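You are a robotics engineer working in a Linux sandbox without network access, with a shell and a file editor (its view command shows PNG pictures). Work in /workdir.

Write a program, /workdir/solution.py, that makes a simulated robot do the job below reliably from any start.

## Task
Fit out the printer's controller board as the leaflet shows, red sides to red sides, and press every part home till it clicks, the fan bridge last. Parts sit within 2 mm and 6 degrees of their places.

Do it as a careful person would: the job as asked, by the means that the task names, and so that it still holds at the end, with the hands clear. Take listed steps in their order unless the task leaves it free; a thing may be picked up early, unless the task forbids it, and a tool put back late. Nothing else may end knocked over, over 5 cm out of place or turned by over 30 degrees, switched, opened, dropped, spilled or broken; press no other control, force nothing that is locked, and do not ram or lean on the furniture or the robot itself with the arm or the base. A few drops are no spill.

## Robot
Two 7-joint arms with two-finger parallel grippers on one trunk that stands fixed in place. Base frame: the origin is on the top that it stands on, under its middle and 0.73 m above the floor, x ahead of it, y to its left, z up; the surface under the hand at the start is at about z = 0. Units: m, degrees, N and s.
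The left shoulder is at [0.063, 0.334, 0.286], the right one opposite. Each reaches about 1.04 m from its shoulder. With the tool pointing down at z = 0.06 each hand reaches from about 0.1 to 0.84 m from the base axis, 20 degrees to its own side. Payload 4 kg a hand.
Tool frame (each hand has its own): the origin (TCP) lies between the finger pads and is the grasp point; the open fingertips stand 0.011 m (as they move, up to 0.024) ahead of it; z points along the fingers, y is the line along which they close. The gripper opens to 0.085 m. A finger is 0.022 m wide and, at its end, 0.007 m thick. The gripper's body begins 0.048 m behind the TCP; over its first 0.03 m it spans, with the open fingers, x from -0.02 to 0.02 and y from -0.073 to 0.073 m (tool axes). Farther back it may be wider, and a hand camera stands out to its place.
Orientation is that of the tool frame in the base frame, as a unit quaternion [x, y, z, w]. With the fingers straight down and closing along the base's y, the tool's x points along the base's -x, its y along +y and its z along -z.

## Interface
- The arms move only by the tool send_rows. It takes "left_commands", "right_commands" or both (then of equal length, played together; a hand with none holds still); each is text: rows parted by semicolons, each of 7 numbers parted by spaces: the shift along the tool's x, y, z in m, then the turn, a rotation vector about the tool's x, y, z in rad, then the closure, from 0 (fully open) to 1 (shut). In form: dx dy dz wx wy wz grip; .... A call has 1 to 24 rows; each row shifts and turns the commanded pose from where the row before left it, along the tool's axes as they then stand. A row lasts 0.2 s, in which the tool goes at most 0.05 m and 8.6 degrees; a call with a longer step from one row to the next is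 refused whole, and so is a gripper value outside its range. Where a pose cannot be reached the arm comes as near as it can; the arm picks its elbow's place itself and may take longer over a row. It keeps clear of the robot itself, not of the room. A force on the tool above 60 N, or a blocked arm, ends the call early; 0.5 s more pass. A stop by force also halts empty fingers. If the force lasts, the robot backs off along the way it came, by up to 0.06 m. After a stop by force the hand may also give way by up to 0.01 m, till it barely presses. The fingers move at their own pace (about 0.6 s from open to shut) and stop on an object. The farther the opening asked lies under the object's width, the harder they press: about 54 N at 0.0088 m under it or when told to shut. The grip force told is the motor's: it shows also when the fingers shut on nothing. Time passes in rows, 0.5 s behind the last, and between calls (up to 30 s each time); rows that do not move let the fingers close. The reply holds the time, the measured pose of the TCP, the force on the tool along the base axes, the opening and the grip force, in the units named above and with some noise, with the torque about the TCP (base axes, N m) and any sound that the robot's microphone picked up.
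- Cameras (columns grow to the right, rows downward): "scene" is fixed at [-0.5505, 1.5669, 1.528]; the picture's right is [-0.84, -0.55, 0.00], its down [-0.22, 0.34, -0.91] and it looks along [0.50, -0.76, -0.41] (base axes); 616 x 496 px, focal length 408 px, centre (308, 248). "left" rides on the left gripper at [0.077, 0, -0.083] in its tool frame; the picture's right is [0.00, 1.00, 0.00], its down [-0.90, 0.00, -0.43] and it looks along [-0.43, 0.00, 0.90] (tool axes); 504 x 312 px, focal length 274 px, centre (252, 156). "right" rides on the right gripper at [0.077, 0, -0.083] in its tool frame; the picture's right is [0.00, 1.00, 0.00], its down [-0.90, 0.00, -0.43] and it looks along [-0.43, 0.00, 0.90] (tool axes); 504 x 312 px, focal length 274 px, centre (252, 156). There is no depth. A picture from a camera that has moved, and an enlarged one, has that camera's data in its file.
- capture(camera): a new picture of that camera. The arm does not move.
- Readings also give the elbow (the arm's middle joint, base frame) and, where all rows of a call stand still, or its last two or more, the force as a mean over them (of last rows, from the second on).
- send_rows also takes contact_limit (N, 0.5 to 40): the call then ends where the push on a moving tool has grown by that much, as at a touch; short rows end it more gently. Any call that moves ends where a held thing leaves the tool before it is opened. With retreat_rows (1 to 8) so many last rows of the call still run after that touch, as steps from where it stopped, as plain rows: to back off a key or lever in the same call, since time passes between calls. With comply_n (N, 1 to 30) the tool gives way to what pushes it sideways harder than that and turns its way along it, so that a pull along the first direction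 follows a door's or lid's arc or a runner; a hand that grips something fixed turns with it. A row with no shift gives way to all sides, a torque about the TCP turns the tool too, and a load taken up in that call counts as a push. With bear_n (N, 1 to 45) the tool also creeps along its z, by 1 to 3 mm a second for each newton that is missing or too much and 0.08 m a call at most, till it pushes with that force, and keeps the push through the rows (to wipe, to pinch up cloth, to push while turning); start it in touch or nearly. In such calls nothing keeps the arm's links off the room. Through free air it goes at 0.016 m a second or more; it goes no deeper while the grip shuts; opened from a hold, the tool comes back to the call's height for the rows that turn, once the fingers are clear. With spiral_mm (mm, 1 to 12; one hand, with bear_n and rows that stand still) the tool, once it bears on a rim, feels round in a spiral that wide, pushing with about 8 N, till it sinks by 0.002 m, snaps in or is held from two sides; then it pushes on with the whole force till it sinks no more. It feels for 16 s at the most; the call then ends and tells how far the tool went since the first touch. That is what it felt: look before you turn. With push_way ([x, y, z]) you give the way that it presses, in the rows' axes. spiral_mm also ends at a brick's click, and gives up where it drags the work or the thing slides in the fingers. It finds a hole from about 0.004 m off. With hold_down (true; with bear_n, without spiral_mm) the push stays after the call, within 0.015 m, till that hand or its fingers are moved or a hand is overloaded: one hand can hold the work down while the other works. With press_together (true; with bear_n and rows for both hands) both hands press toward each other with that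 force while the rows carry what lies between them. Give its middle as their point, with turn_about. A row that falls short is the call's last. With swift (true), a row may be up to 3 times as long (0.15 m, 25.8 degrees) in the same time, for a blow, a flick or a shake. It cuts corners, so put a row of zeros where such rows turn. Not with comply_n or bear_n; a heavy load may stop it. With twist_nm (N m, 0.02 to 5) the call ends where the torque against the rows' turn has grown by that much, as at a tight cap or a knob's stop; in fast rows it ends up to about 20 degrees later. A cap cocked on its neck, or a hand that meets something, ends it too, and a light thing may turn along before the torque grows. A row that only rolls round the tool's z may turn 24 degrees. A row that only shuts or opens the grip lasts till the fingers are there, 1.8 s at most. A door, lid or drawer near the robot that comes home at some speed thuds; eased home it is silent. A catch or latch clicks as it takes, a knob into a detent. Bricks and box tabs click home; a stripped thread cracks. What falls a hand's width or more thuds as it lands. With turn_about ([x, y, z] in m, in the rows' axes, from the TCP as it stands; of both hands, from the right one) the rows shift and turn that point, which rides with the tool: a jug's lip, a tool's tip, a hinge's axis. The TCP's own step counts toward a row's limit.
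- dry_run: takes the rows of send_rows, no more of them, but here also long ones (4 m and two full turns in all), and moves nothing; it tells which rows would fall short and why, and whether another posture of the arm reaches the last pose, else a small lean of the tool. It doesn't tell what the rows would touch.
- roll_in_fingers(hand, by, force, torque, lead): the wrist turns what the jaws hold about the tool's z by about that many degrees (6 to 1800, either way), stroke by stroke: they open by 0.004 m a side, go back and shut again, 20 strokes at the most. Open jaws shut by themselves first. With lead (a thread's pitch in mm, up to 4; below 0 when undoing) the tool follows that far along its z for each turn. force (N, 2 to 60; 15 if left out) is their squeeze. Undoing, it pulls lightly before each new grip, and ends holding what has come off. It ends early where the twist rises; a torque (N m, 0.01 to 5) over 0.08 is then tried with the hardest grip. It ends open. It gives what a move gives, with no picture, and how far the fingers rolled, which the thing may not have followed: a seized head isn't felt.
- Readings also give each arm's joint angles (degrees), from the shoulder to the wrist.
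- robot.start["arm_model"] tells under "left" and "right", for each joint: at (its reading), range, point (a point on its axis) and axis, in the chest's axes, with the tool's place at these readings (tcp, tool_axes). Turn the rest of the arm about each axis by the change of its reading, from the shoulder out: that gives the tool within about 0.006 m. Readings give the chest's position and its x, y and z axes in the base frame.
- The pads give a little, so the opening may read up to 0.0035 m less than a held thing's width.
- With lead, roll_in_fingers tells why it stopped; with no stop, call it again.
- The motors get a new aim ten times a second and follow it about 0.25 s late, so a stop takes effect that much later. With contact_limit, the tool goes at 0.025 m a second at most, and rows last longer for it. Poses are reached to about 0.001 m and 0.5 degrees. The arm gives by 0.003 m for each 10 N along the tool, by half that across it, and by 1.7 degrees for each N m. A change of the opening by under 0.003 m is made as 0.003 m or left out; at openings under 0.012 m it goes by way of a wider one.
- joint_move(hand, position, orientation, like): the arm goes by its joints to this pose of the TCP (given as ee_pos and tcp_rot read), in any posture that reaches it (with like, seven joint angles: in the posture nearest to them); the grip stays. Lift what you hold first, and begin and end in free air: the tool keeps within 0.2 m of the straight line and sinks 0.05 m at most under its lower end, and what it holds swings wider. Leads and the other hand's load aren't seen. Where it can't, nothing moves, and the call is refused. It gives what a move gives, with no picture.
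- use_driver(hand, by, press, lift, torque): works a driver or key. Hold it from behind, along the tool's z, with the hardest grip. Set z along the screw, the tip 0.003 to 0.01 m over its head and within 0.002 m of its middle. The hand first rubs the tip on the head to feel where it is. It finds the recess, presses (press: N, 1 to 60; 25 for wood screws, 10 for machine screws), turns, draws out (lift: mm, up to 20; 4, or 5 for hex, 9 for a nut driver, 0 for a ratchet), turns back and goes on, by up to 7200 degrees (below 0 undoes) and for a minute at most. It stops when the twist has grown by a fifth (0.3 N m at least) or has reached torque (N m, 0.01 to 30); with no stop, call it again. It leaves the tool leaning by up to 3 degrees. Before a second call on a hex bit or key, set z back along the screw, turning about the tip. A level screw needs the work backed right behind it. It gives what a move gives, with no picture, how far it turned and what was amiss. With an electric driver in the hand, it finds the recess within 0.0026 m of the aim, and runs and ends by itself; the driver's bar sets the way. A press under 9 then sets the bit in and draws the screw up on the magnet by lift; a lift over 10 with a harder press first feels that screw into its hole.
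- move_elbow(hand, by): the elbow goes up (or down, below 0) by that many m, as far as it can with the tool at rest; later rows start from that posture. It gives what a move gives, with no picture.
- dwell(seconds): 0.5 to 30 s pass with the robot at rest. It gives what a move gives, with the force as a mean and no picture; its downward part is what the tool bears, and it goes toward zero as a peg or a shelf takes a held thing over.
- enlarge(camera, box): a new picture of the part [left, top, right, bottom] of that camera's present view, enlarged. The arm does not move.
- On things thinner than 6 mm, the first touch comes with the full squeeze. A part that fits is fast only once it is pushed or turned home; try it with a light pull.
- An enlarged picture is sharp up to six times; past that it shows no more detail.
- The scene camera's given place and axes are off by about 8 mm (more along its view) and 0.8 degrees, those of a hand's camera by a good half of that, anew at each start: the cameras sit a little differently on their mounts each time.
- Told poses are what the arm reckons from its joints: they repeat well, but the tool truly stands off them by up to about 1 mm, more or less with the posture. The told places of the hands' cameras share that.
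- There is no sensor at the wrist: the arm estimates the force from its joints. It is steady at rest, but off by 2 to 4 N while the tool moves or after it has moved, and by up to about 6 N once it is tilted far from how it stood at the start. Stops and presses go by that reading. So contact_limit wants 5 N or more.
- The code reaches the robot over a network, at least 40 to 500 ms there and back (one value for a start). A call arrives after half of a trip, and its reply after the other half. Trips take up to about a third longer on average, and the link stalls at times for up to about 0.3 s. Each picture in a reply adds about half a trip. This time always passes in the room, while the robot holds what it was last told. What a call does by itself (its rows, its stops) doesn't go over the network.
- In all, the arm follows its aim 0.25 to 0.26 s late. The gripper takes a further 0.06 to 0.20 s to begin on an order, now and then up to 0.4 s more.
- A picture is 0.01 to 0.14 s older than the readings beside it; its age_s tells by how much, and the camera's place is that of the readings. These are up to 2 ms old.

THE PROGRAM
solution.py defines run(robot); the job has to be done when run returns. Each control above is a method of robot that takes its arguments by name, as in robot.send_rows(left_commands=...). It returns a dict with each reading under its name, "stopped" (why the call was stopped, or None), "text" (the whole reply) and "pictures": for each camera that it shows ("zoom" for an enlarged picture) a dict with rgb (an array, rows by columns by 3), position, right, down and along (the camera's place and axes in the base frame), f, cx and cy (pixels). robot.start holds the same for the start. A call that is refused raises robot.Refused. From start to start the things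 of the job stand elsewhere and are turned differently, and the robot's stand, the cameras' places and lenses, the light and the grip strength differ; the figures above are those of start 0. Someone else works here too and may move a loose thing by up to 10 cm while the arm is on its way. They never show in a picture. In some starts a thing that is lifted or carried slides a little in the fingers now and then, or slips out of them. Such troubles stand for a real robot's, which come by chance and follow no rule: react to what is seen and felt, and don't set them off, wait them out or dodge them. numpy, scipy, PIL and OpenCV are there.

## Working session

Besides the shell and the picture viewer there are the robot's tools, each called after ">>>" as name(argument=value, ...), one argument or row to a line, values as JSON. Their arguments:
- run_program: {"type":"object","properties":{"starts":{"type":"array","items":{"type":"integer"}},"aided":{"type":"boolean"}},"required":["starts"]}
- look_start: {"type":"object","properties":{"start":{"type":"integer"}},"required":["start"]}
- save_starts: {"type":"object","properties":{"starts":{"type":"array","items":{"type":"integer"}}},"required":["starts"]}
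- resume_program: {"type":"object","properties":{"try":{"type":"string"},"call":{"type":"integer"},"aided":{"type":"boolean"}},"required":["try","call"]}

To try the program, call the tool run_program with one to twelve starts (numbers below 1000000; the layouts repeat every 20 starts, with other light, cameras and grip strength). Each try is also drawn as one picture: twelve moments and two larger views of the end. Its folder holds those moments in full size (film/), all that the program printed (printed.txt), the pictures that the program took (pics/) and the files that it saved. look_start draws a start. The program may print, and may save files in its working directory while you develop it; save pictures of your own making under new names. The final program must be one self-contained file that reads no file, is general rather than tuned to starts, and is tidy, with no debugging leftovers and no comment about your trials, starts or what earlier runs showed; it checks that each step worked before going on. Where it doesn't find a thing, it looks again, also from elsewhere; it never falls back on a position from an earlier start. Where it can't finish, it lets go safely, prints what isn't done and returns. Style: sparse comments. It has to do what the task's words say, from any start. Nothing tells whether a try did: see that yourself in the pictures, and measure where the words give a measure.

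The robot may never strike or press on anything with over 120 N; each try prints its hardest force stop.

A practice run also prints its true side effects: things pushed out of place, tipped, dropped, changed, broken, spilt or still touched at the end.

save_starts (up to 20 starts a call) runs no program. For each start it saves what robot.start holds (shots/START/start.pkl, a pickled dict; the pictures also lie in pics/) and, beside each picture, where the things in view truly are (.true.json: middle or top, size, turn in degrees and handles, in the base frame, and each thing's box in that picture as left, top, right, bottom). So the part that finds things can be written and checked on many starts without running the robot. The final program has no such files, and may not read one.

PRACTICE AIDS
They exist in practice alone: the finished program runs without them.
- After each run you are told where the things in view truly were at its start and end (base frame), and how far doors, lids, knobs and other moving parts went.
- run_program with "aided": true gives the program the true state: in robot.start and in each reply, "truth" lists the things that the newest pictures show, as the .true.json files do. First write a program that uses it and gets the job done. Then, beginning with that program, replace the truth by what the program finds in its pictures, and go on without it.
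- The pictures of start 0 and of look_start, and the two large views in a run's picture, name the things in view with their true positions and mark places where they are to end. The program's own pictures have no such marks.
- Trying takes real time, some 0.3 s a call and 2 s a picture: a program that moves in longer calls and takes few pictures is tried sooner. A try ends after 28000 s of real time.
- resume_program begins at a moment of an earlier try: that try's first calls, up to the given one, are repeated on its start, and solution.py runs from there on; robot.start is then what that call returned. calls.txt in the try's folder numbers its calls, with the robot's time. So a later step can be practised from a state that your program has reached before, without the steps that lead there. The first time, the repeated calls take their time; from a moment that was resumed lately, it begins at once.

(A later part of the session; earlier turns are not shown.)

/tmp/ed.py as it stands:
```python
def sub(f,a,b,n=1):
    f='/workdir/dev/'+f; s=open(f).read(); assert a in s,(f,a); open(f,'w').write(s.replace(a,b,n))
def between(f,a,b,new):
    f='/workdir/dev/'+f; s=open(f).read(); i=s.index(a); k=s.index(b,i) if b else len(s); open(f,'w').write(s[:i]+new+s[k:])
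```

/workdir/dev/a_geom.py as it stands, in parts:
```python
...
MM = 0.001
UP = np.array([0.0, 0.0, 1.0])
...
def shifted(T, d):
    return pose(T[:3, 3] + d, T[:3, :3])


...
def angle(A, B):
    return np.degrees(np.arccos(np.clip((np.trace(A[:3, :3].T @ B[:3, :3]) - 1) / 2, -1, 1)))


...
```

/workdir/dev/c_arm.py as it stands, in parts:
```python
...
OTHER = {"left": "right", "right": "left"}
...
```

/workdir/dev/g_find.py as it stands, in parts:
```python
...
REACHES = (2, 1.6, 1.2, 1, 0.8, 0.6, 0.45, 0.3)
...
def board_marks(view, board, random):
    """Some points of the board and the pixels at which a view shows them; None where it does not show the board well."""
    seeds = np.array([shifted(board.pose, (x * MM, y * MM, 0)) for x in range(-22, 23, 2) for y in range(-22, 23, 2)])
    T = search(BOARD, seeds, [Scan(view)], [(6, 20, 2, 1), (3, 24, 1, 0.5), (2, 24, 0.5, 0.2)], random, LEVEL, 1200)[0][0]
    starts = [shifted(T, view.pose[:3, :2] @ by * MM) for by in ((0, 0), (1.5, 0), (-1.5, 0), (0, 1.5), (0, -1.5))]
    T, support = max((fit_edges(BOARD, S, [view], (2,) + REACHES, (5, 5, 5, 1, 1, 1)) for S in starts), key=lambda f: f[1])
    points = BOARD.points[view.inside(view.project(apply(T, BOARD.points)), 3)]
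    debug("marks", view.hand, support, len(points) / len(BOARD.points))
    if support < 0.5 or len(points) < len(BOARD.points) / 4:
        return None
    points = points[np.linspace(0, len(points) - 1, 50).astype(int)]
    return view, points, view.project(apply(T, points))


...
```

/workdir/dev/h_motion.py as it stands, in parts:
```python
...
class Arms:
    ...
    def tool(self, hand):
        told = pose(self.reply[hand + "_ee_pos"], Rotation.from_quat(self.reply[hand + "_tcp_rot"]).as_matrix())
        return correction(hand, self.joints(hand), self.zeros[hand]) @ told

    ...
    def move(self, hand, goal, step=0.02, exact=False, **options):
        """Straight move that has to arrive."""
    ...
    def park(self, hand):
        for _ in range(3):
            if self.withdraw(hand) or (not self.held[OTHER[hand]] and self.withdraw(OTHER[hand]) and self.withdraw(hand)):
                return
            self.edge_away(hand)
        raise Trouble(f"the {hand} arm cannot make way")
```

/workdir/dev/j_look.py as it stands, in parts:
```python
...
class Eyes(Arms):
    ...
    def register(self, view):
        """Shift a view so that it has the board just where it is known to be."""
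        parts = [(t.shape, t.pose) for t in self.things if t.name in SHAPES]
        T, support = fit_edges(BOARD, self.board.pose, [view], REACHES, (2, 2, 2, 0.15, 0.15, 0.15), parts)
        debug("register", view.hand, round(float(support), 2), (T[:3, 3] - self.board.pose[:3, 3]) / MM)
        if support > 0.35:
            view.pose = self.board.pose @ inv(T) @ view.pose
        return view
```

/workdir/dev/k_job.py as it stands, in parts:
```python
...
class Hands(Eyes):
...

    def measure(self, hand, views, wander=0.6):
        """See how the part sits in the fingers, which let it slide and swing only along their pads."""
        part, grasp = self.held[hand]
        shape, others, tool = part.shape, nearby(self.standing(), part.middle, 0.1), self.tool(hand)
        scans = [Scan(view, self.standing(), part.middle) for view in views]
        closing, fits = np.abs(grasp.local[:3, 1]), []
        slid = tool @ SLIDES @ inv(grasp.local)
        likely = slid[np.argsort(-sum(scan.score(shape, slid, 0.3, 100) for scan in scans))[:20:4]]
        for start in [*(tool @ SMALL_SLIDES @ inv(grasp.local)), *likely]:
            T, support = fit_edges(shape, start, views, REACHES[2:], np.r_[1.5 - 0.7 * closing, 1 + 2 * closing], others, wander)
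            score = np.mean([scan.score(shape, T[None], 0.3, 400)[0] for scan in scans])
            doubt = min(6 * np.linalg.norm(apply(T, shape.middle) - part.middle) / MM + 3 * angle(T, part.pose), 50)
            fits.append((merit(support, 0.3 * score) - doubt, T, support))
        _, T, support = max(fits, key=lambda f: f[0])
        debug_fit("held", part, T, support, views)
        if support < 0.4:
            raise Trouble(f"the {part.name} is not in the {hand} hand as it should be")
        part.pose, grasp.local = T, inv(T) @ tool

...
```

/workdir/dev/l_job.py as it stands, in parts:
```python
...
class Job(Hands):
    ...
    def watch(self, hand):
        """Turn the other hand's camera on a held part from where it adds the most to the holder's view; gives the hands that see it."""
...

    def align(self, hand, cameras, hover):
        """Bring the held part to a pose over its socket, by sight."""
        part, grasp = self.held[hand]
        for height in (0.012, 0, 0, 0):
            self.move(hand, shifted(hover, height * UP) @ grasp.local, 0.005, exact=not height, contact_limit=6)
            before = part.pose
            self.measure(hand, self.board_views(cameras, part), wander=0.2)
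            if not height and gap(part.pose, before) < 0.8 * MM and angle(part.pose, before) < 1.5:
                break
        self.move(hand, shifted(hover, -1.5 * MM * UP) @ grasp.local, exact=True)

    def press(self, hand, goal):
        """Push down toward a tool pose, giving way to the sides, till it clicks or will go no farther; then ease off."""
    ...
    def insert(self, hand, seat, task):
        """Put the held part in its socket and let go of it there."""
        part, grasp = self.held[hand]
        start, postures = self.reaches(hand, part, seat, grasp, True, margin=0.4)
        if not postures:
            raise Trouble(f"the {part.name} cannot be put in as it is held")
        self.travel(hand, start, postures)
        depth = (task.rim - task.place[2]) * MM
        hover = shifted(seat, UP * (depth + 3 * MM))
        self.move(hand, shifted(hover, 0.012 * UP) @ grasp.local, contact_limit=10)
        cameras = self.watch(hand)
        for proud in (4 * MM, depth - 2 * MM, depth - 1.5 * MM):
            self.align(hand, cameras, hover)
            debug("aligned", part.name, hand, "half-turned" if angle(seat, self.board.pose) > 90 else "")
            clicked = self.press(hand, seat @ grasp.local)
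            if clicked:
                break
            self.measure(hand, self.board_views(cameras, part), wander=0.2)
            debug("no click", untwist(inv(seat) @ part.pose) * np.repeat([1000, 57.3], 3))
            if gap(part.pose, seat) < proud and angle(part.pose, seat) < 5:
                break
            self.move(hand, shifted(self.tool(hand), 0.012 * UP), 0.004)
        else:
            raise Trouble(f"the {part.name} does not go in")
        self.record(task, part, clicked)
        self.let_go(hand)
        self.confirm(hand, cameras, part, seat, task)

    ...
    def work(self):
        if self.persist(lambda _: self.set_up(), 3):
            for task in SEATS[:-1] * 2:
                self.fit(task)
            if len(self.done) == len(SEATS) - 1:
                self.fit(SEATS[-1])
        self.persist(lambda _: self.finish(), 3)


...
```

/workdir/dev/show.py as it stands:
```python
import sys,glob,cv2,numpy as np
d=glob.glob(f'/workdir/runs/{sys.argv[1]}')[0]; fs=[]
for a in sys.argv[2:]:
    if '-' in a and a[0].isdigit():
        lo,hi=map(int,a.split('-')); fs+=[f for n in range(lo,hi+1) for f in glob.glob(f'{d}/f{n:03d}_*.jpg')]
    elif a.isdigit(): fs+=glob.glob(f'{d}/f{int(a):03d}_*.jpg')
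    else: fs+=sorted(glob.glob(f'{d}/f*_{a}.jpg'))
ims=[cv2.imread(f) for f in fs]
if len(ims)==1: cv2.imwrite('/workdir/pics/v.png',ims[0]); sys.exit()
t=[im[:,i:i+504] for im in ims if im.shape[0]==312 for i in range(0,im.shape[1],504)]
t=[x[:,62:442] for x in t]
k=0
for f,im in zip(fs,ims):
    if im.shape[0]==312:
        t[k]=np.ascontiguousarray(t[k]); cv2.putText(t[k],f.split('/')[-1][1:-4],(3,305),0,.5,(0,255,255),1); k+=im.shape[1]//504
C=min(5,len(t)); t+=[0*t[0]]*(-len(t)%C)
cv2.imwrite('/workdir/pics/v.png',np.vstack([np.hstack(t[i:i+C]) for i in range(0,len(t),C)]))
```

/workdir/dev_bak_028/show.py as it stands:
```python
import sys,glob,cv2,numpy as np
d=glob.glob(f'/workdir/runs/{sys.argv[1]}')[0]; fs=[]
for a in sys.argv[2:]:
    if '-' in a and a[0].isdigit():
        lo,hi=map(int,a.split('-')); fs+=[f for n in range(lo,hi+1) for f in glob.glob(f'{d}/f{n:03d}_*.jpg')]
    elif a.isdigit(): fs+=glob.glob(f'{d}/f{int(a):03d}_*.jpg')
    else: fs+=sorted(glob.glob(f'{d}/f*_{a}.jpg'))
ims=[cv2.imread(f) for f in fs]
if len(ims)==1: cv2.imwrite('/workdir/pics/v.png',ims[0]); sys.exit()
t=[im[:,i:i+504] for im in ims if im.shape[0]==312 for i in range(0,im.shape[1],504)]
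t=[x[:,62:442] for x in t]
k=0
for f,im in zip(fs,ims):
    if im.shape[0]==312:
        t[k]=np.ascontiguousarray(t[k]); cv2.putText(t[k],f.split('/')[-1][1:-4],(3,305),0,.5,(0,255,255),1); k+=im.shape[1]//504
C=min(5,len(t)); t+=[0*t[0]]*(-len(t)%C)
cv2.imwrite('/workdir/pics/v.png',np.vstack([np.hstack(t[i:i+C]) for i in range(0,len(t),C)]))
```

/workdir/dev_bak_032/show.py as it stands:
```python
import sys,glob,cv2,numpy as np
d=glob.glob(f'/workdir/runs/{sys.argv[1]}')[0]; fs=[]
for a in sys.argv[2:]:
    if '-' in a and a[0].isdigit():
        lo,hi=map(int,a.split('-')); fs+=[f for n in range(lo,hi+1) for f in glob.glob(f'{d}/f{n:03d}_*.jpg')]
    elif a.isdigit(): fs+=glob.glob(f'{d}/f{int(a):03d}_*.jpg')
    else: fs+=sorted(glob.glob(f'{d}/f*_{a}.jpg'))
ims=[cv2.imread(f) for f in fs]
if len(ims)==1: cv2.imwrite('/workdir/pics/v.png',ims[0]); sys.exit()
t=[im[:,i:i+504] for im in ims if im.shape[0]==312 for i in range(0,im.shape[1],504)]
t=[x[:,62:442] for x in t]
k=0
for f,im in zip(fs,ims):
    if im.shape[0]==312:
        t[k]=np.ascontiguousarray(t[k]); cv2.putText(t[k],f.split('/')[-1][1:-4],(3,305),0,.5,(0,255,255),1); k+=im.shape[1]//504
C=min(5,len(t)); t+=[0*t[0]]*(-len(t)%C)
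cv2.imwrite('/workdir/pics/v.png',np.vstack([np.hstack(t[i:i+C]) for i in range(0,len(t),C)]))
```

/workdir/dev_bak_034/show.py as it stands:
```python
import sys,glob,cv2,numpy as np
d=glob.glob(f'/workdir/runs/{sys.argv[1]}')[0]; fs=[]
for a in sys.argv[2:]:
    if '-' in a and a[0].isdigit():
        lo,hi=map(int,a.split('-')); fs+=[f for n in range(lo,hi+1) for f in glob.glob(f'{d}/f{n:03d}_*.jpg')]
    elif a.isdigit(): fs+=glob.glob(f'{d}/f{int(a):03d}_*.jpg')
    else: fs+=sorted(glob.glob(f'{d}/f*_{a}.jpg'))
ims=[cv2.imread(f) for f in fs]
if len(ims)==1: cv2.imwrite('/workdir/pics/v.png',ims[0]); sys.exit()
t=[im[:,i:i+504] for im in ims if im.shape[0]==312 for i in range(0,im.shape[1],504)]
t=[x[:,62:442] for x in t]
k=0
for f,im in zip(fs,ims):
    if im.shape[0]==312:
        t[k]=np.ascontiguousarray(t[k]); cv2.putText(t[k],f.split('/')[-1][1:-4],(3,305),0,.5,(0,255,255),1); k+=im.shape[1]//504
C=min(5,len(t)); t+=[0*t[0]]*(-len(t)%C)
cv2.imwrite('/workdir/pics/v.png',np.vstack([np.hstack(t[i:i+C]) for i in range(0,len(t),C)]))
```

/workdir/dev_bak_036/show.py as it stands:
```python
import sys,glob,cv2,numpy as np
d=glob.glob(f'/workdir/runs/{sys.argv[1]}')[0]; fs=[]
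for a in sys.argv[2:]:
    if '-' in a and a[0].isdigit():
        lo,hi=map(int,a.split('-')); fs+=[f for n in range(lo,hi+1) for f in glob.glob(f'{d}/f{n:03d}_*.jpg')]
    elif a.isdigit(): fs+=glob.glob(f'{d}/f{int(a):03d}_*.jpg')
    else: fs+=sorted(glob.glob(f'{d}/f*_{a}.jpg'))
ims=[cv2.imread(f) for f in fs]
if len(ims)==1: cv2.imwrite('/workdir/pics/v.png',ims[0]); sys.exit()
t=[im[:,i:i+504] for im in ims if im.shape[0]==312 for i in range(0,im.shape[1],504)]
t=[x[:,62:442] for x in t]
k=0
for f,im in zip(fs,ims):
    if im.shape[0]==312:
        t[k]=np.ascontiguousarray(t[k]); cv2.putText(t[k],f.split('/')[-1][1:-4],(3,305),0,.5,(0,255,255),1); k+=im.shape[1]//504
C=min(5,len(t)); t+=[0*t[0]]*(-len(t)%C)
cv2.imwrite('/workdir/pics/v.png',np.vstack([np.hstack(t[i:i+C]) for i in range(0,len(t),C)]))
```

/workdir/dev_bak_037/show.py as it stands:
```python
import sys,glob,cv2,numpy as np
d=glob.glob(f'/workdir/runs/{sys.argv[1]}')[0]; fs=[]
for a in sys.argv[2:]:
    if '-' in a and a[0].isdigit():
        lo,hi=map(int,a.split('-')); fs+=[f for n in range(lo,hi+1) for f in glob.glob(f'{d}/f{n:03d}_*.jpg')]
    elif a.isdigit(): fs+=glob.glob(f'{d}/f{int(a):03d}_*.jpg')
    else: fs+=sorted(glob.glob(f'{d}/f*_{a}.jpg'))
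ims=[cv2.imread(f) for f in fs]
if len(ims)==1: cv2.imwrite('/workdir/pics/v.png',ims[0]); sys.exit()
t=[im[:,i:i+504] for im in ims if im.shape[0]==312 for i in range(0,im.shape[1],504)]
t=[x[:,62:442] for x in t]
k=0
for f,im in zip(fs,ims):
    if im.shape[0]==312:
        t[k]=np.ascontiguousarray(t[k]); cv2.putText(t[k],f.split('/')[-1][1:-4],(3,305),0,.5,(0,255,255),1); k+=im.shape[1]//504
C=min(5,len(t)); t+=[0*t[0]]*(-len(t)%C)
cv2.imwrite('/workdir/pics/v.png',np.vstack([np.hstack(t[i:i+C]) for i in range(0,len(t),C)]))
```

>>> run_program(
  starts=[121,112,106,109],
)

```text
start 121: the program ran to its end; ended at 419 s after 156 calls; force stops 0; side effects: none; picture: runs/038_start121/film.png
truly, at the start (base frame, m): blue motor driver middle [0.353, 0.032, 0.007], turned 138.0 degrees; gold motor driver middle [0.378, 0.265, 0.007], turned -146.0 degrees; grey relay middle [0.393, -0.268, 0.008], turned -93.0 degrees; memory stick middle [0.38, 0.135, 0.028], turned -92.0 degrees; fan bridge middle [0.288, -0.081, 0.022], turned -139.0 degrees; controller leaflet middle [0.522, -0.015, 0.133], turned -91.0 degrees; fuse holder middle [0.285, -0.215, 0.008], turned -90.0 degrees; driver holder middle [0.325, 0.138, 0.008], turned -92.0 degrees; extruder leaflet middle [0.528, -0.605, 0.133], turned -90.0 degrees; gearbox leaflet middle [0.731, -0.005, 0.133], turned 90.0 degrees; extruder cover middle [0.28, -0.605, 0.072], turned -90.0 degrees
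truly, at the end (base frame, m): blue motor driver middle [0.353, 0.032, 0.007], turned 138.0 degrees; gold motor driver middle [0.378, 0.265, 0.007], turned -146.0 degrees; blue fuse middle [0.122, -0.001, 0.002], turned 115.0 degrees; grey relay middle [0.393, -0.268, 0.008], turned -93.0 degrees; memory stick middle [0.38, 0.135, 0.028], turned -92.0 degrees; fan bridge middle [0.288, -0.081, 0.022], turned -139.0 degrees; driver holder middle [0.325, 0.138, 0.008], turned -92.0 degrees; controller leaflet middle [0.522, -0.015, 0.133], turned -91.0 degrees; fuse holder middle [0.285, -0.215, 0.008], turned -90.0 degrees
cpu 19.836443372 calls 105 t 276.3
left [0.38 0.17 0.14 0.09 0.19] [-0.13 -0.18  0.32  0.08 -0.56 -0.24  0.  ]
right [0.24 0.21 0.09 0.41 0.62] [-0.   -0.06  0.03  0.03 -0.08  0.05  0.  ]

start 112: the program ran to its end; ended at 404 s after 138 calls; force stops 0; side effects: none; picture: runs/038_start112/film.png
truly, at the start (base frame, m): blue motor driver middle [0.119, 0.154, 0.007], turned 75.0 degrees; blue motor driver middle [0.347, 0.343, 0.007], turned 161.0 degrees; blue motor driver middle [0.184, 0.188, 0.007], turned 170.0 degrees; gold motor driver middle [0.327, 0.045, 0.012], turned -141.0 degrees; red fuse middle [0.064, 0.114, 0.002], turned 75.0 degrees; grey relay middle [0.387, -0.044, 0.008], turned 161.0 degrees; green terminal plug middle [0.318, 0.196, 0.007], turned 94.0 degrees; memory stick middle [0.31, 0.281, 0.028], turned -89.0 degrees; fan bridge middle [0.38, 0.075, 0.022], turned -90.0 degrees; controller leaflet middle [0.521, 0.059, 0.133], turned -92.0 degrees; fuse holder middle [0.285, -0.115, 0.008], turned -90.0 degrees; driver holder middle [0.256, 0.28, 0.008], turned -89.0 degrees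; gearbox leaflet middle [0.731, 0.095, 0.133], turned 90.0 degrees
truly, at the end (base frame, m): blue motor driver middle [0.119, 0.154, 0.007], turned 75.0 degrees; blue motor driver middle [0.347, 0.343, 0.007], turned 161.0 degrees; blue motor driver middle [0.184, 0.188, 0.007], turned 170.0 degrees; gold motor driver middle [0.327, 0.045, 0.012], turned -141.0 degrees; red fuse middle [0.064, 0.114, 0.002], turned 75.0 degrees; grey relay middle [0.387, -0.044, 0.008], turned 161.0 degrees; green terminal plug middle [0.318, 0.196, 0.007], turned 94.0 degrees; memory stick middle [0.31, 0.281, 0.028], turned -89.0 degrees; fan bridge middle [0.38, 0.075, 0.022], turned -90.0 degrees; driver holder middle [0.256, 0.28, 0.008], turned -89.0 degrees; controller leaflet middle [0.521, 0.059, 0.133], turned -92.0 degrees; fuse holder middle [0.285, -0.115, 0.008], turned -90.0 degrees
cpu 19.723951524 calls 103 t 266.2
left [0.14 0.1 ] [ 0.27  0.04  0.44 -0.16  0.    0.15  0.  ]
right [0.44 0.48 0.13 0.06 0.31] [-0.02 -0.05 -0.01 -0.02 -0.06  0.01  0.  ]

start 106: the program ran to its end; ended at 403 s after 151 calls; force stops 0; side effects: none; picture: runs/038_start106/film.png
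truly, at the start (base frame, m): fan bridge middle [0.337, 0.117, 0.022], turned 103.0 degrees; controller leaflet middle [0.501, 0.045, 0.133], turned -87.0 degrees; fuse holder middle [0.285, -0.115, 0.008], turned -90.0 degrees; driver holder middle [0.285, 0.265, 0.008], turned -90.0 degrees; gearbox leaflet middle [0.731, 0.095, 0.133], turned 90.0 degrees
truly, at the end (base frame, m): blue motor driver middle [0.196, 0.163, 0.012], turned -102.0 degrees; blue motor driver middle [0.152, 0.11, 0.007], turned -50.0 degrees; gold motor driver middle [0.25, 0.199, 0.011], turned -159.0 degrees; blue fuse middle [0.11, 0.046, 0.002], turned -158.0 degrees; green terminal plug middle [0.165, -0.047, 0.007], turned 3.0 degrees; fan bridge middle [0.337, 0.117, 0.022], turned 103.0 degrees; driver holder middle [0.285, 0.265, 0.008], turned -90.0 degrees; controller leaflet middle [0.501, 0.045, 0.133], turned -87.0 degrees; fuse holder middle [0.285, -0.115, 0.008], turned -90.0 degrees
cpu 19.307603719 calls 101 t 256.2
left [0.44 0.27 0.47 0.28 0.14] [-0.11  0.06 -0.08  0.   -0.05 -0.01  0.  ]
right [0.19 0.34 0.21 0.27 0.12] [-0.07  0.   -0.02 -0.01  0.05 -0.    0.  ]

start 109: the program ran to its end; ended at 342 s after 164 calls; force stops 0; side effects: none; picture: runs/038_start109/film.png
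truly, at the start (base frame, m): blue motor driver middle [0.43, 0.482, 0.007], turned -35.0 degrees; blue fuse middle [0.33, 0.128, 0.002], turned 48.0 degrees; green terminal plug middle [0.387, 0.16, 0.007], turned -163.0 degrees; fan bridge middle [0.379, 0.293, 0.022], turned -91.0 degrees; controller leaflet middle [0.519, 0.174, 0.133], turned -91.0 degrees; fuse holder middle [0.285, 0.035, 0.008], turned -90.0 degrees; driver holder middle [0.259, 0.438, 0.008], turned -95.0 degrees; extruder cover middle [0.28, -0.355, 0.072], turned -90.0 degrees
truly, at the end (base frame, m): blue motor driver middle [0.313, 0.373, 0.007], turned 85.0 degrees; blue motor driver middle [0.43, 0.482, 0.007], turned -35.0 degrees; blue motor driver middle [0.287, 0.396, 0.012], turned 129.0 degrees; gold motor driver middle [0.155, 0.335, 0.007], turned 85.0 degrees; red fuse middle [0.163, 0.153, 0.002], turned -4.0 degrees; blue fuse middle [0.33, 0.128, 0.002], turned 48.0 degrees; grey relay middle [0.186, 0.245, 0.008], turned -135.0 degrees; green terminal plug middle [0.387, 0.16, 0.007], turned -163.0 degrees; memory stick middle [0.314, 0.434, 0.028], turned -95.0 degrees; fan bridge middle [0.379, 0.293, 0.022], turned -91.0 degrees; fuse holder middle [0.285, 0.035, 0.008], turned -90.0 degrees; driver holder middle [0.259, 0.438, 0.008], turned -95.0 degrees; controller leaflet middle [0.519, 0.174, 0.133], turned -91.0 degrees
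cpu 20.201914646 calls 107 t 228.7
left [0.26 0.41 0.18 0.29 0.24] [-0.05  0.1  -0.02 -0.   -0.05 -0.04  0.  ]
right [0.13 0.14 0.28 0.26 0.31] [ 0.02  0.01  0.07 -0.   -0.1   0.01  0.  ]
```

```bash
cd /workdir; grep -hE "calibrated|trust|TROUBLE|stopped" runs/038*/log.txt | cut -c1-250; grep -c refused runs/038*/log.txt; for r in runs/038*; do grep marks $r/log.txt | awk '{printf "%s %.2f/%.2f  ", substr($4,1,1),$5,$6}'; echo; done
```

```text
[101 256s] trust [0.91 0.92 0.94 0.96 0.89 0.95 0.95 0.93 0.92 0.86 0.85 0.82 0.87 0.73 0.99 0.96 0.66 0.79 0.88 0.87 0.69 0.82 0.64]
[101 256s] calibrated 19 4 23 [ 0.261  0.074 -0.   ] [-1.06  3.37  3.17 -8.47 -2.93  4.69 -0.11  0.06 -0.08  0.   -0.05 -0.01  0.  ] [  1.74  -2.08  -3.07  -4.97  -5.18 -13.6   -0.07   0.    -0.02  -0.01   0.05  -0.     0.  ]
[107 229s] trust [0.91 0.97 0.98 0.94 0.96 0.92 0.98 0.97 0.99 0.96 0.97 0.95 0.8  0.93 0.94 0.93 0.91 0.87 0.93 0.89 0.93 0.84]
[107 229s] calibrated 18 4 22 [0.26  0.225 0.   ] [ 0.29  1.29 -1.92 -4.85  6.85  3.67 -0.05  0.1  -0.02 -0.   -0.05 -0.04  0.  ] [-1.89  0.94 -6.04 -0.52  0.94 -6.42  0.02  0.01  0.07 -0.   -0.1   0.01  0.  ]
[103 266s] trust [0.99 0.97 0.96 0.81 0.98 0.86 0.98 0.97 0.95 0.99 0.55 0.97 0.96 0.95 0.9  0.98 0.94 0.97 0.94 0.96 0.97 0.9 ]
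[103 266s] calibrated 18 4 22 [0.26  0.075 0.   ] [ 1.8  -3.49 -6.02  5.06 -2.61 -0.22  0.27  0.04  0.44 -0.16  0.    0.15  0.  ] [-0.33  0.75 -6.08 -7.8   0.62 -5.18 -0.02 -0.05 -0.01 -0.02 -0.06  0.01  0.  ]
[105 276s] trust [0.86 0.98 0.92 0.93 0.97 0.96 0.95 0.95 0.99 0.95 0.93 0.91 0.95 0.96 0.72 0.92 0.95 0.9  0.94 0.97 0.98 0.74 0.72]
[105 276s] calibrated 19 4 23 [ 0.26  -0.025  0.   ] [-2.92 -2.03  1.36 -6.96  1.   11.29 -0.13 -0.18  0.32  0.08 -0.56 -0.24  0.  ] [-0.23  1.07  4.47 -5.44  4.67  1.52 -0.   -0.06  0.03  0.03 -0.08  0.05  0.  ]
runs/038_start106/log.txt:0
runs/038_start109/log.txt:0
runs/038_start112/log.txt:0
runs/038_start121/log.txt:0
r 0.78/0.71  r 0.78/0.76  r 0.81/1.00  r 0.84/0.98  r 0.74/1.00  r 0.76/1.00  r 0.80/0.65  r 0.77/0.66  r 0.79/1.00  l 0.80/1.00  l 0.76/0.99  l 0.84/0.98  l 0.78/0.75  l 0.67/0.67  l 0.82/0.80  l 0.78/0.80  l 0.66/0.91  l 0.84/0.79  l 0.86/0.66  r 0.81/1.00  r 0.73/1.00  l 0.73/1.00  l 0.74/1.00  l 0.81/0.50  l 0.75/0.50  l 0.88/0.62  l 0.84/0.51  l 0.89/0.62  r 0.79/0.51  r 0.81/0.58  r 0.77/0.81  r 0.84/0.61  r 0.79/0.50  
r 0.77/1.00  r 0.79/1.00  r 0.84/1.00  r 0.81/1.00  r 0.80/1.00  r 0.78/0.78  r 0.78/0.91  r 0.84/1.00  r 0.80/1.00  l 0.82/1.00  l 0.81/0.84  l 0.76/0.66  l 0.90/1.00  l 0.81/0.78  l 0.79/1.00  l 0.91/1.00  l 0.87/0.91  l 0.82/0.89  r 0.76/1.00  r 0.67/1.00  l 0.77/1.00  l 0.78/1.00  l 0.84/0.53  l 0.85/0.57  l 0.87/0.58  l 0.78/0.57  l 0.86/0.77  r 0.79/0.67  r 0.81/0.57  r 0.82/0.67  r 0.85/0.77  r 0.81/0.57  
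r 0.82/0.80  r 0.83/1.00  r 0.82/0.99  r 0.76/0.76  r 0.81/1.00  r 0.80/1.00  r 0.78/0.67  r 0.88/1.00  l 0.78/0.75  l 0.78/0.85  l 0.64/0.75  l 0.81/0.77  l 0.78/0.76  l 0.76/0.84  l 0.73/0.67  l 0.78/1.00  l 0.77/1.00  l 0.79/0.98  r 0.80/1.00  r 0.73/1.00  l 0.71/1.00  l 0.70/1.00  l 0.77/0.52  l 0.82/0.52  r 0.81/0.50  r 0.83/0.52  r 0.84/0.52  r 0.82/0.61  r 0.79/0.50  
r 0.68/0.69  r 0.68/0.77  r 0.69/0.83  r 0.66/0.99  r 0.73/0.99  r 0.79/0.81  r 0.64/1.00  r 0.64/1.00  r 0.71/1.00  l 0.69/0.74  l 0.63/0.78  l 0.69/1.00  l 0.70/1.00  l 0.74/0.81  l 0.60/0.73  l 0.67/0.84  l 0.65/1.00  l 0.65/0.99  l 0.64/0.77  r 0.67/1.00  r 0.68/1.00  l 0.62/1.00  l 0.61/1.00  l 0.76/0.62  l 0.63/0.57  l 0.67/0.67  l 0.65/0.52  l 0.69/0.53  r 0.74/0.52  r 0.59/0.80  r 0.65/0.57  r 0.74/0.79  r 0.70/0.57  
```

```bash
cd /workdir/dev; PYTHONPATH=. python3 - <<'E'
from ed import *
sub('g_find.py','if support < 0.5 or len(points)','if support < 0.4 or len(points)')
sub('j_look.py','[view], REACHES, (2, 2, 2, 0.15, 0.15, 0.15), parts)','[view], REACHES[2:], (1, 1, 1, 0.1, 0.1, 0.1), parts)')
sub('k_job.py','def measure(self, hand, views, wander=0.6)','def measure(self, hand, views, wander=0.4)')
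between('l_job.py','    def align(','            before = part.pose','''    def align(self, hand, hover):
        """Bring the held part to a pose over its socket, by sight; gives the hands that see it."""
        (part, grasp), cameras = self.held[hand], None
        for height in (0.012, 0, 0, 0):
            goal = shifted(hover, height * UP) @ grasp.local
            if angle(goal, self.tool(hand)) > 3:
                self.park(OTHER[hand])
                cameras = None
            self.move(hand, goal, 0.005, exact=not height, contact_limit=9 if height else 6)
            cameras = cameras or self.watch(hand)
''')
sub('l_job.py','''-1.5 * MM * UP) @ grasp.local, exact=True)
''','''-1.5 * MM * UP) @ grasp.local, exact=True)
        return cameras
''')
sub('l_job.py','''        hover = shifted(seat, UP * (depth + 3 * MM))
        self.move(hand, shifted(hover, 0.012 * UP) @ grasp.local, contact_limit=10)
        cameras = self.watch(hand)
''','')
sub('l_job.py','''            self.align(hand, cameras, hover)
''','''            cameras = self.align(hand, shifted(seat, UP * (depth + 3 * MM)))
''')
sub('l_job.py','SEATS[:-1] * 2','SEATS[:-1] * 3')
E
cat surv.py; sed -n '/^def find_spots/,$p' g_find.py; sed -n '/^def guesses/,/^def /p' g_find.py | head -5
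```

```text
"""later surveys offline"""
import sys, glob, json, pickle, cv2, numpy as np, re, time
sys.path.insert(0,'/workdir/dev'); import st, replay
m=st.lib(); m._S['echo']=True
def states(run):
    out={}
    with open(f'/workdir/runs/{run}/states.pkl','rb') as f:
        while True:
            try: n,s=pickle.load(f)
            except EOFError: return out
            out[n]=s
_c={}
def load(run):
    if run not in _c:
        _c.clear(); _c[run]=states(run),dict(replay.pictures(run)),open(f'/workdir/runs/{run}/log.txt').read()
    return _c[run]
def view(run,n,im=None):
    S,P,_=load(run); j=m._restore(st.Fake(),S[n]); p=P[n]
    hand=min(m.HANDS,key=lambda h:np.linalg.norm((j.tool(h)@m.CAMERA)[:3,3]-p['position']))
    return m.View(j,hand,{**p,'rgb':replay.rgb(p['file']) if im is None else im})
def case(run,k):
    S,P,log=load(run)
    i=log.index(f'#{k} survey'); end=int(re.findall(r'\[(\d+) \d+s\]',log[:i])[-1]); mid=int(re.findall(r'\[(\d+) \d+s\] holder',log[:i])[-1])
    far=[]; n=mid
    while n>0:
        if all(n-d in P and abs(P[n-d]['f']-548)<15 for d in range(4)):
            im=[replay.rgb(P[n-d]['file']) for d in (3,2,1,0)]
            far.insert(0,view(run,n-3,np.vstack([np.hstack(im[:2]),np.hstack(im[2:])]))); n-=4
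        elif n in P: break
        else: n-=1
    zooms=[]
    for n in range(mid+1,end+1):
        if n in P:
            if n-1 not in P or not zooms: zooms.append([])
            zooms[-1].append(view(run,n))
    return m._restore(st.Fake(),S[end-1]),far,zooms
def hard(run):
    log=load(run)[2]; ev=re.findall(r'#(\d+) (survey|pick)',log); out=[]
    for i,(k,w) in enumerate(ev):
        if w=='survey' and k!='1':
            for k2,w2 in ev[i:]:
                if w2=='pick':
                    name,_,T,_=pickle.load(open(f'/workdir/runs/{run}/f{int(k2):03d}.pkl','rb'))
                    if name=='bridge': continue
                    if (m.apply(T,m.SHAPES[name].corners)[:,2].min()>0.003): out.append((run,int(k),name,T))
                    break
    return out
if __name__=='__main__':
    cases=[c for r in sys.argv[1:] for c in hard(r)]
    pickle.dump(cases,open('/tmp/hard.pkl','wb'))
    for r,k,name,T in cases: print(r,k,name,(m.apply(T,m.SHAPES[name].middle)*1000).round(),round(180-m.lean(T)))
def find_spots(scans, board):
    """Coloured spots that the known things do not explain, as (point, hue); the strongest first."""
    grids, heat = np.array([bench_grid(board, z) for z in (0.005, 0.013, 0.021, 0.032)]), 0
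    for scan in scans:
        extra = [scan.surplus(hue) for hue in SPOT_HUES]
        heat = heat + np.array([[cv2.GaussianBlur(from_above(scan, image, grid), (0, 0), 1.5) for grid in grids] for image in extra]) ** 2
    spots = []
    while len(spots) < 40 and heat.max() > 0.12:
        k, *cell = np.unravel_index(heat.argmax(), heat.shape)
        spots.append((grids[tuple(cell)], list(SPOT_HUES)[k]))
        heat[k] *= np.linalg.norm(grids[0, ..., :2] - spots[-1][0][:2], axis=2) > 0.014
    return spots


def find_parts(spots, zooms, things, random, lenient):
    """The parts that explain the spots, given the enlargements taken at each stance; the surest first."""
    found = []
    for point, hue in spots:
        known = things + [t for _, t in found]
        groups = [showing(z, point, 0.012) for z in zooms]
        views = [min(some, key=lambda v: np.abs(v.project(point) / v.size - 0.5).max()) for some in groups if some]
        scans = [Scan(view, known, point) for view in views]
        left = [scan.unexplained(point, hue) for scan in scans]
        if sum(left) < 0.25:
            continue
        for scan, share in zip(scans, left):
            scan.trust = np.clip(1.5 * share / max(left), 0.1, 1)
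        name, T, support, score = identify(SPOT_HUES[hue], point, hue, scans, known, random)
        debug("spot", point, hue, np.round(left, 2), name, support, score)
        part = Thing(name, SHAPES[name], T)
        sure = support > (0.5 if score > 12 else 0.7) and merit(support, score) > 190
        if (sure or lenient and support > 0.55 and merit(support, score) > 165) and not nearby(things, part.middle, 0):
            found.append((merit(support, score), part))
    return [thing for _, thing in sorted(found, key=lambda f: -f[0])]


def level_poses(xs, ys, yaws):
    return np.array([pose((x, y, 0), R) for R in [turn(UP, yaw) for yaw in yaws] for x in xs for y in ys])


def find_board(view, random):
    seeds = level_poses(np.arange(0.14, 0.42, 0.008), np.arange(-0.3, 0.5, 0.008), (-100, -90, -80))
    poses, scores = search(BOARD, seeds, [Scan(view)], [(40, 20, 4, 4), (10, 30, 2, 2), (4, 30, 1, 1)], random, LEVEL, 300)
    debug("board", poses[0][:3, 3], scores[0])
    return Thing("board", BOARD, poses[0]) if scores[0] > 500 else None


def board_marks(view, board, random):
    """Some points of the board and the pixels at which a view shows them; None where it does not show the board well."""
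    seeds = np.array([shifted(board.pose, (x * MM, y * MM, 0)) for x in range(-22, 23, 2) for y in range(-22, 23, 2)])
    T = search(BOARD, seeds, [Scan(view)], [(6, 20, 2, 1), (3, 24, 1, 0.5), (2, 24, 0.5, 0.2)], random, LEVEL, 1200)[0][0]
    starts = [shifted(T, view.pose[:3, :2] @ by * MM) for by in ((0, 0), (1.5, 0), (-1.5, 0), (0, 1.5), (0, -1.5))]
    T, support = max((fit_edges(BOARD, S, [view], (2,) + REACHES, (5, 5, 5, 1, 1, 1)) for S in starts), key=lambda f: f[1])
    points = BOARD.points[view.inside(view.project(apply(T, BOARD.points)), 3)]
    debug("marks", view.hand, support, len(points) / len(BOARD.points))
    if support < 0.4 or len(points) < len(BOARD.points) / 4:
        return None
    points = points[np.linspace(0, len(points) - 1, 50).astype(int)]
    return view, points, view.project(apply(T, points))


def calibrate(board, marks):
    """The board's pose, and for each hand the way its camera sits on it and the zeros of its joints."""
    spread = np.r_[0.02, 0.02, 0.5 * MM, np.radians([0.1, 0.1, 5]), np.tile(np.r_[[4 * MM] * 3, np.radians([0.6] * 3 + [0.15] * 6)], 2)]

    def unpack(x):
        place, *hands = np.split(x * spread, [6, 18])
        return board.pose @ twist(place), {h: (twist(v[:6]), np.r_[v[6:], 0]) for h, v in zip(HANDS, hands)}

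    def misses(x):
        T, hands = unpack(x)
        return np.array([(view.project(apply(T, points), view.corrected(*hands[view.hand])) - pixels).ravel() / (0.004 * view.f)
                         for view, points, pixels in marks])

    state, trust = np.zeros(len(spread)), 1
    for _ in range(4):
        state = least_squares(lambda x: np.r_[x, (trust * misses(x)).ravel()], state).x
        trust = (1 + (misses(state) ** 2).sum(1, keepdims=True) / 9) ** -0.5
    debug("trust", trust.ravel().round(2))
    return unpack(state)


def find_leaflet(views, board):
    """Its foot is a long step from table to paper behind the board; its ends are steps along its leaning face."""
    def steps(T, along, across, axis):
        grid, total = apply(T, along[:, None] + across), 0
        for view, level in zip(views, levels):
            image = cv2.remap(level, np.float32(view.project(grid)), None, cv2.INTER_LINEAR)
            image[(image == 0) | view.hidden(grid.reshape(-1, 3)).reshape(image.shape)] = np.nan
            rise = np.nan_to_num(image[4:] - image[:-4])
            total = total + np.clip(rise, -0.3, 0.3).mean(1)
        return along[2:-2, axis], cv2.blur(total, (1, 3)).ravel()

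    tries, levels = [], [np.log(view.rgb.max(2) + np.float32(20)) for view in views]
    for yaw in range(-8, 9, 2):
        T = pose(board.pose[:3, 3], turn(UP, yaw))
        x, rise = steps(T, np.arange(0.09, 0.28, 0.002)[:, None] * [1, 0, 0], np.arange(-0.17, 0.17, 0.005)[:, None] * [0, 1, 0], 0)
        tries.append((rise.max(), T @ pose((x[rise.argmax()], 0, 0), turn((0, 1, 0), 20))))
    T = max(tries, key=lambda t: t[0])[1]
    y, rise = steps(T, np.arange(-0.31, 0.31, 0.002)[:, None] * [0, 1, 0], np.arange(0.005, 0.08, 0.004)[:, None] * UP, 1)
    return Thing("leaflet", LEAFLET, shifted(T @ pose((0, y[(rise[:-210] - rise[210:]).argmax()] + 0.21, 0)), (-0.003, 0, 0)))


def find_holders(scans, board, random):
    holders = []
    seeds = level_poses(np.arange(0.05, 0.42, 0.025), board.pose[1, 3] + np.arange(-0.4, 0.401, 0.025), range(0, 180, 20))
    for _ in HOLDERS:
        poses, scores = search(HOLDERS[0], seeds, scans, [(20, 20, 10, 8), (6, 30, 4, 4), (3, 30, 1.5, 1.5)], random, LEVEL, 200)
        debug("holder", scores[0], poses[0][:3, 3])
        if scores[0] < 2000:
            break
        near = [s.view for s in scans]
        fits = [(*fit_edges(shape, poses[0] @ pose(R=turn(UP, yaw)), near, (4, 3, 2, 1.5, 1, 0.7), (5, 5, 0.1, 0.1, 0.1, 5)), shape)
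                for shape in HOLDERS for yaw in (0, 180)]
        T, _, shape = max(fits, key=lambda f: f[1])
        holders.append(Thing("holder", shape, T))
        for scan in scans:
            scan.add(shape, T)
    return holders


def fan_guesses(scans, board):
    """Groups of poses for an upright bridge, whose fan is a dark ring between a lighter hub and a lighter frame."""
    grid, r = bench_grid(board, 0.043), np.hypot(*np.indices((25, 25)) - 12) * 2
    zones = [np.float32(zone / zone.sum()) for zone in ((r > 10) & (r < 17), r < 6.5, (r > 19.5) & (r < 24))]
    heat = 0
    for scan in scans:
        level = np.log(scan.rgb.max(2) + 20)
        unhidden = scan.depth > (0.045 - scan.eye[2]) / np.minimum(scan.rays[..., 2], -0.01)
        valid = cv2.erode(from_above(scan, unhidden, grid), np.uint8(r < 20)) > 0.9
        image = from_above(scan, level, grid)
        ring, hub, rim = (cv2.filter2D(image, -1, zone) for zone in zones)
        spread = np.sqrt(np.maximum(cv2.filter2D(image ** 2, -1, zones[0]) - ring ** 2, 0))
        heat = heat + valid * np.maximum(np.minimum(hub, rim) - ring - 0.4 * spread, 0)
    heat = cv2.GaussianBlur(heat, (0, 0), 0.8)
    for _ in range(3):
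        point = grid[np.unravel_index(heat.argmax(), heat.shape)]
        yield level_poses(point[:1], point[1:2], range(0, 180, 8))
        heat = heat * (np.linalg.norm(grid - point, axis=2) > 0.02)


def dark_guesses(scans, board, random):
    """Groups of poses, any way up, in which the bridge would explain what is darker than the table round it."""
    shape, scans = SHAPES["bridge"], [scan.darkness() for scan in scans]
    settle = resting(shape, 0, 0.04)
    for _ in range(3):
        angles = np.c_[90 * random.integers(4, size=20000) + random.normal(0, 10, 20000), random.uniform(0, 180, 20000)]
        points = random.uniform((0.05, -0.3, 0.02), (0.45, 0.3, 0.05), (len(angles), 3)) + [0, board.pose[1, 3], 0]
        seeds = placed(Rotation.from_euler("xz", angles, degrees=True).as_matrix(), shape.middle, points)
        T = search(shape, seeds, scans, [(80, 20, 8, 10), (30, 30, 5, 8), (10, 40, 3, 4)], random, settle=settle)[0][0]
        rolled = placed(np.array([T[:3, :3] @ turn((1, 0, 0), a) for a in range(0, 360, 12)]), shape.middle, apply(T, shape.middle))
        yield [search(shape, S[None], scans, [(1, 60, 5, 2), (1, 60, 3, 2), (1, 60, 1.5, 1)], random, settle=settle)[0][0] for S in rolled]
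        for scan in scans:
            scan.add(shape, T)


def find_bridge(scans, things, board, random):
    shape, best = SHAPES["bridge"], (None, 0.0)
    for seeds in itertools.chain(fan_guesses(scans, board), dark_guesses(scans, board, random)):
        point = apply(seeds[0], shape.middle)
        views, others = showing([s.view for s in scans], point, 0.015), nearby(things, point, 0.1)
        tries = [fit_edges(shape, T, views, (5, 4, 3, 2, 1.5, 1), (5, 5, 5, 8, 4, 8)) for T in seeds]
        for T, _ in sorted(tries, key=lambda t: -t[1])[:2]:
            best = max(best, fit_edges(shape, T, views, (3,) + REACHES, (3, 3, 3, 5, 5, 5), others), key=lambda b: b[1])
        debug("bridge", best[1], point, max(t[1] for t in tries))
        if best[1] > 0.6:
            break
    if best[1] < 0.45:
        return []
    for scan in scans:
        scan.add(shape, best[0])
    return [Thing("bridge", shape, best[0])]
def guesses(shape, point, hue, scans, things, random):
    """Poses, lying on a face or at any slant, in which a shape would explain a coloured spot and what is round it."""
    tinted = np.array([c == hue or (c, hue) == ("pin", "gold") for c in shape.colours])
    local = np.average((shape.lo + shape.hi)[tinted] / 2, 0, np.prod(shape.hi - shape.lo, 1)[tinted]) if tinted.any() else shape.middle
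    settle, found = resting(shape, -0.0005, 0.025, things), []
```

```bash
cd /workdir; grep -E "^\[(3457|3547|3718|3873|4059|4127|4284) " runs/037_start121/log.txt | grep -E "spot \[ *0\.2[3-7][0-9]* +-0\.0[3-6]" | cut -c1-170; python3 dev/show.py 037_start121 187-188
```

```text
[3457 7244s] spot [ 0.255 -0.034  0.021] red [0.63 0.7  0.44 0.41] relay 0.6495 -25.097
[3457 7244s] spot [ 0.265 -0.052  0.013] gold [0.07 0.47 0.65 0.62] relay 0.5862 -34.2058
[3457 7244s] spot [ 0.265 -0.044  0.005] red [0.58 0.08 0.   0.01] relay 0.6275 28.3827
[3457 7244s] spot [ 0.241 -0.038  0.005] red [0.   0.39 0.   0.  ] red fuse 0.5036 4.9674
[3457 7244s] spot [ 0.263 -0.038  0.032] gold [0.   0.27 0.01 0.01] relay 0.4918 -54.2476
[3547 7458s] spot [ 0.255 -0.034  0.021] red [0.6  0.72 0.44 0.43] relay 0.6454 -18.5223
[3547 7458s] spot [ 0.265 -0.052  0.013] gold [0.08 0.49 0.65 0.62] relay 0.6525 -43.1901
[3547 7458s] spot [ 0.241 -0.038  0.005] red [0.03 0.5  0.   0.  ] red fuse 0.2875 59.6992
[3547 7458s] spot [ 0.265 -0.044  0.005] red [0.58 0.1  0.   0.  ] red fuse 0.3386 25.0788
[3547 7458s] spot [ 0.263 -0.038  0.032] gold [0.01 0.31 0.02 0.01] relay 0.3146 -3.3523
[3718 7744s] spot [ 0.251 -0.032  0.021] red [0.84 0.35 0.38 0.38 0.49] red fuse 0.2995 0.5129
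[3718 7744s] spot [ 0.261 -0.042  0.005] red [0.02 0.   0.02 0.01 0.77] relay 0.5863 -50.3471
[3718 7744s] spot [ 0.265 -0.052  0.021] gold [0.17 0.59 0.34 0.46 0.32] relay 0.6498 -79.9989
[3718 7744s] spot [ 0.237 -0.034  0.005] red [0.85 0.   0.   0.   0.  ] relay 0.4276 -0.5144
[3873 7979s] spot [ 0.249 -0.038  0.013] red [0.96 0.52 0.82 0.   0.81 0.75] red fuse 0.3704 37.7316
[3873 7979s] spot [ 0.251 -0.052  0.005] red [0.99 0.34 0.02 0.   0.01 0.01] red fuse 0.361 34.4256
[3873 7979s] spot [ 0.263 -0.034  0.032] red [0.02 0.33 0.   0.74 0.29] red fuse 0.441 40.9874
[3873 7979s] spot [ 0.235 -0.038  0.005] red [0.19 0.   0.46 0.   0.   0.49 0.  ] red fuse 0.3291 37.5657
[3873 7979s] spot [ 0.265 -0.048  0.005] red [0.01 0.66 0.   0.   0.02 0.26] red fuse 0.3217 36.0689
[3873 7979s] spot [ 0.259 -0.056  0.005] gold [0.15 0.   0.5  0.01 0.2  0.  ] relay 0.492 21.6955
[3873 7979s] spot [ 0.237 -0.052  0.005] red [0.62 0.   0.   0.   0.   0.   0.  ] red fuse 0.2274 57.4411
[4059 8240s] spot [ 0.245 -0.034  0.021] red [0.75 0.97 0.42 0.1  0.41 0.67 0.39] red fuse 0.2563 6.1798
[4059 8240s] spot [ 0.243 -0.054  0.005] red [0.93 0.97 0.   0.   0.   0.   0.  ] red fuse 0.1994 26.58
[4059 8240s] spot [ 0.259 -0.036  0.021] red [0.02 0.52 0.18 0.55 0.77 0.39] red fuse 0.2875 3.1034
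[4059 8240s] spot [ 0.265 -0.052  0.021] gold [0.01 0.03 0.18 0.63 0.55 0.23 0.41] relay 0.6805 -65.0046
[4059 8240s] spot [ 0.233 -0.044  0.013] red [0.12 0.92 0.   0.   0.   0.01 0.  ] red fuse 0.2654 41.0546
[4059 8240s] spot [ 0.231 -0.062  0.005] red [0.   0.81 0.   0.   0.   0.   0.  ] red fuse 0.2362 -5.423
[4127 8415s] spot [ 0.255 -0.034  0.021] red [0.61 0.72 0.44 0.43] relay 0.6497 -17.5179
[4127 8415s] spot [ 0.265 -0.05   0.013] gold [0.04 0.41 0.61 0.61] relay 0.6312 -41.7054
[4127 8415s] spot [ 0.265 -0.044  0.005] red [0.58 0.08 0.   0.01] red fuse 0.2948 34.3623
[4127 8415s] spot [ 0.241 -0.038  0.005] red [0.03 0.54 0.   0.  ] red fuse 0.3199 57.1979
[4284 8680s] spot [ 0.251 -0.036  0.013] red [0.58 0.86 0.   0.69 0.66] relay 0.8226 -18.6129
```

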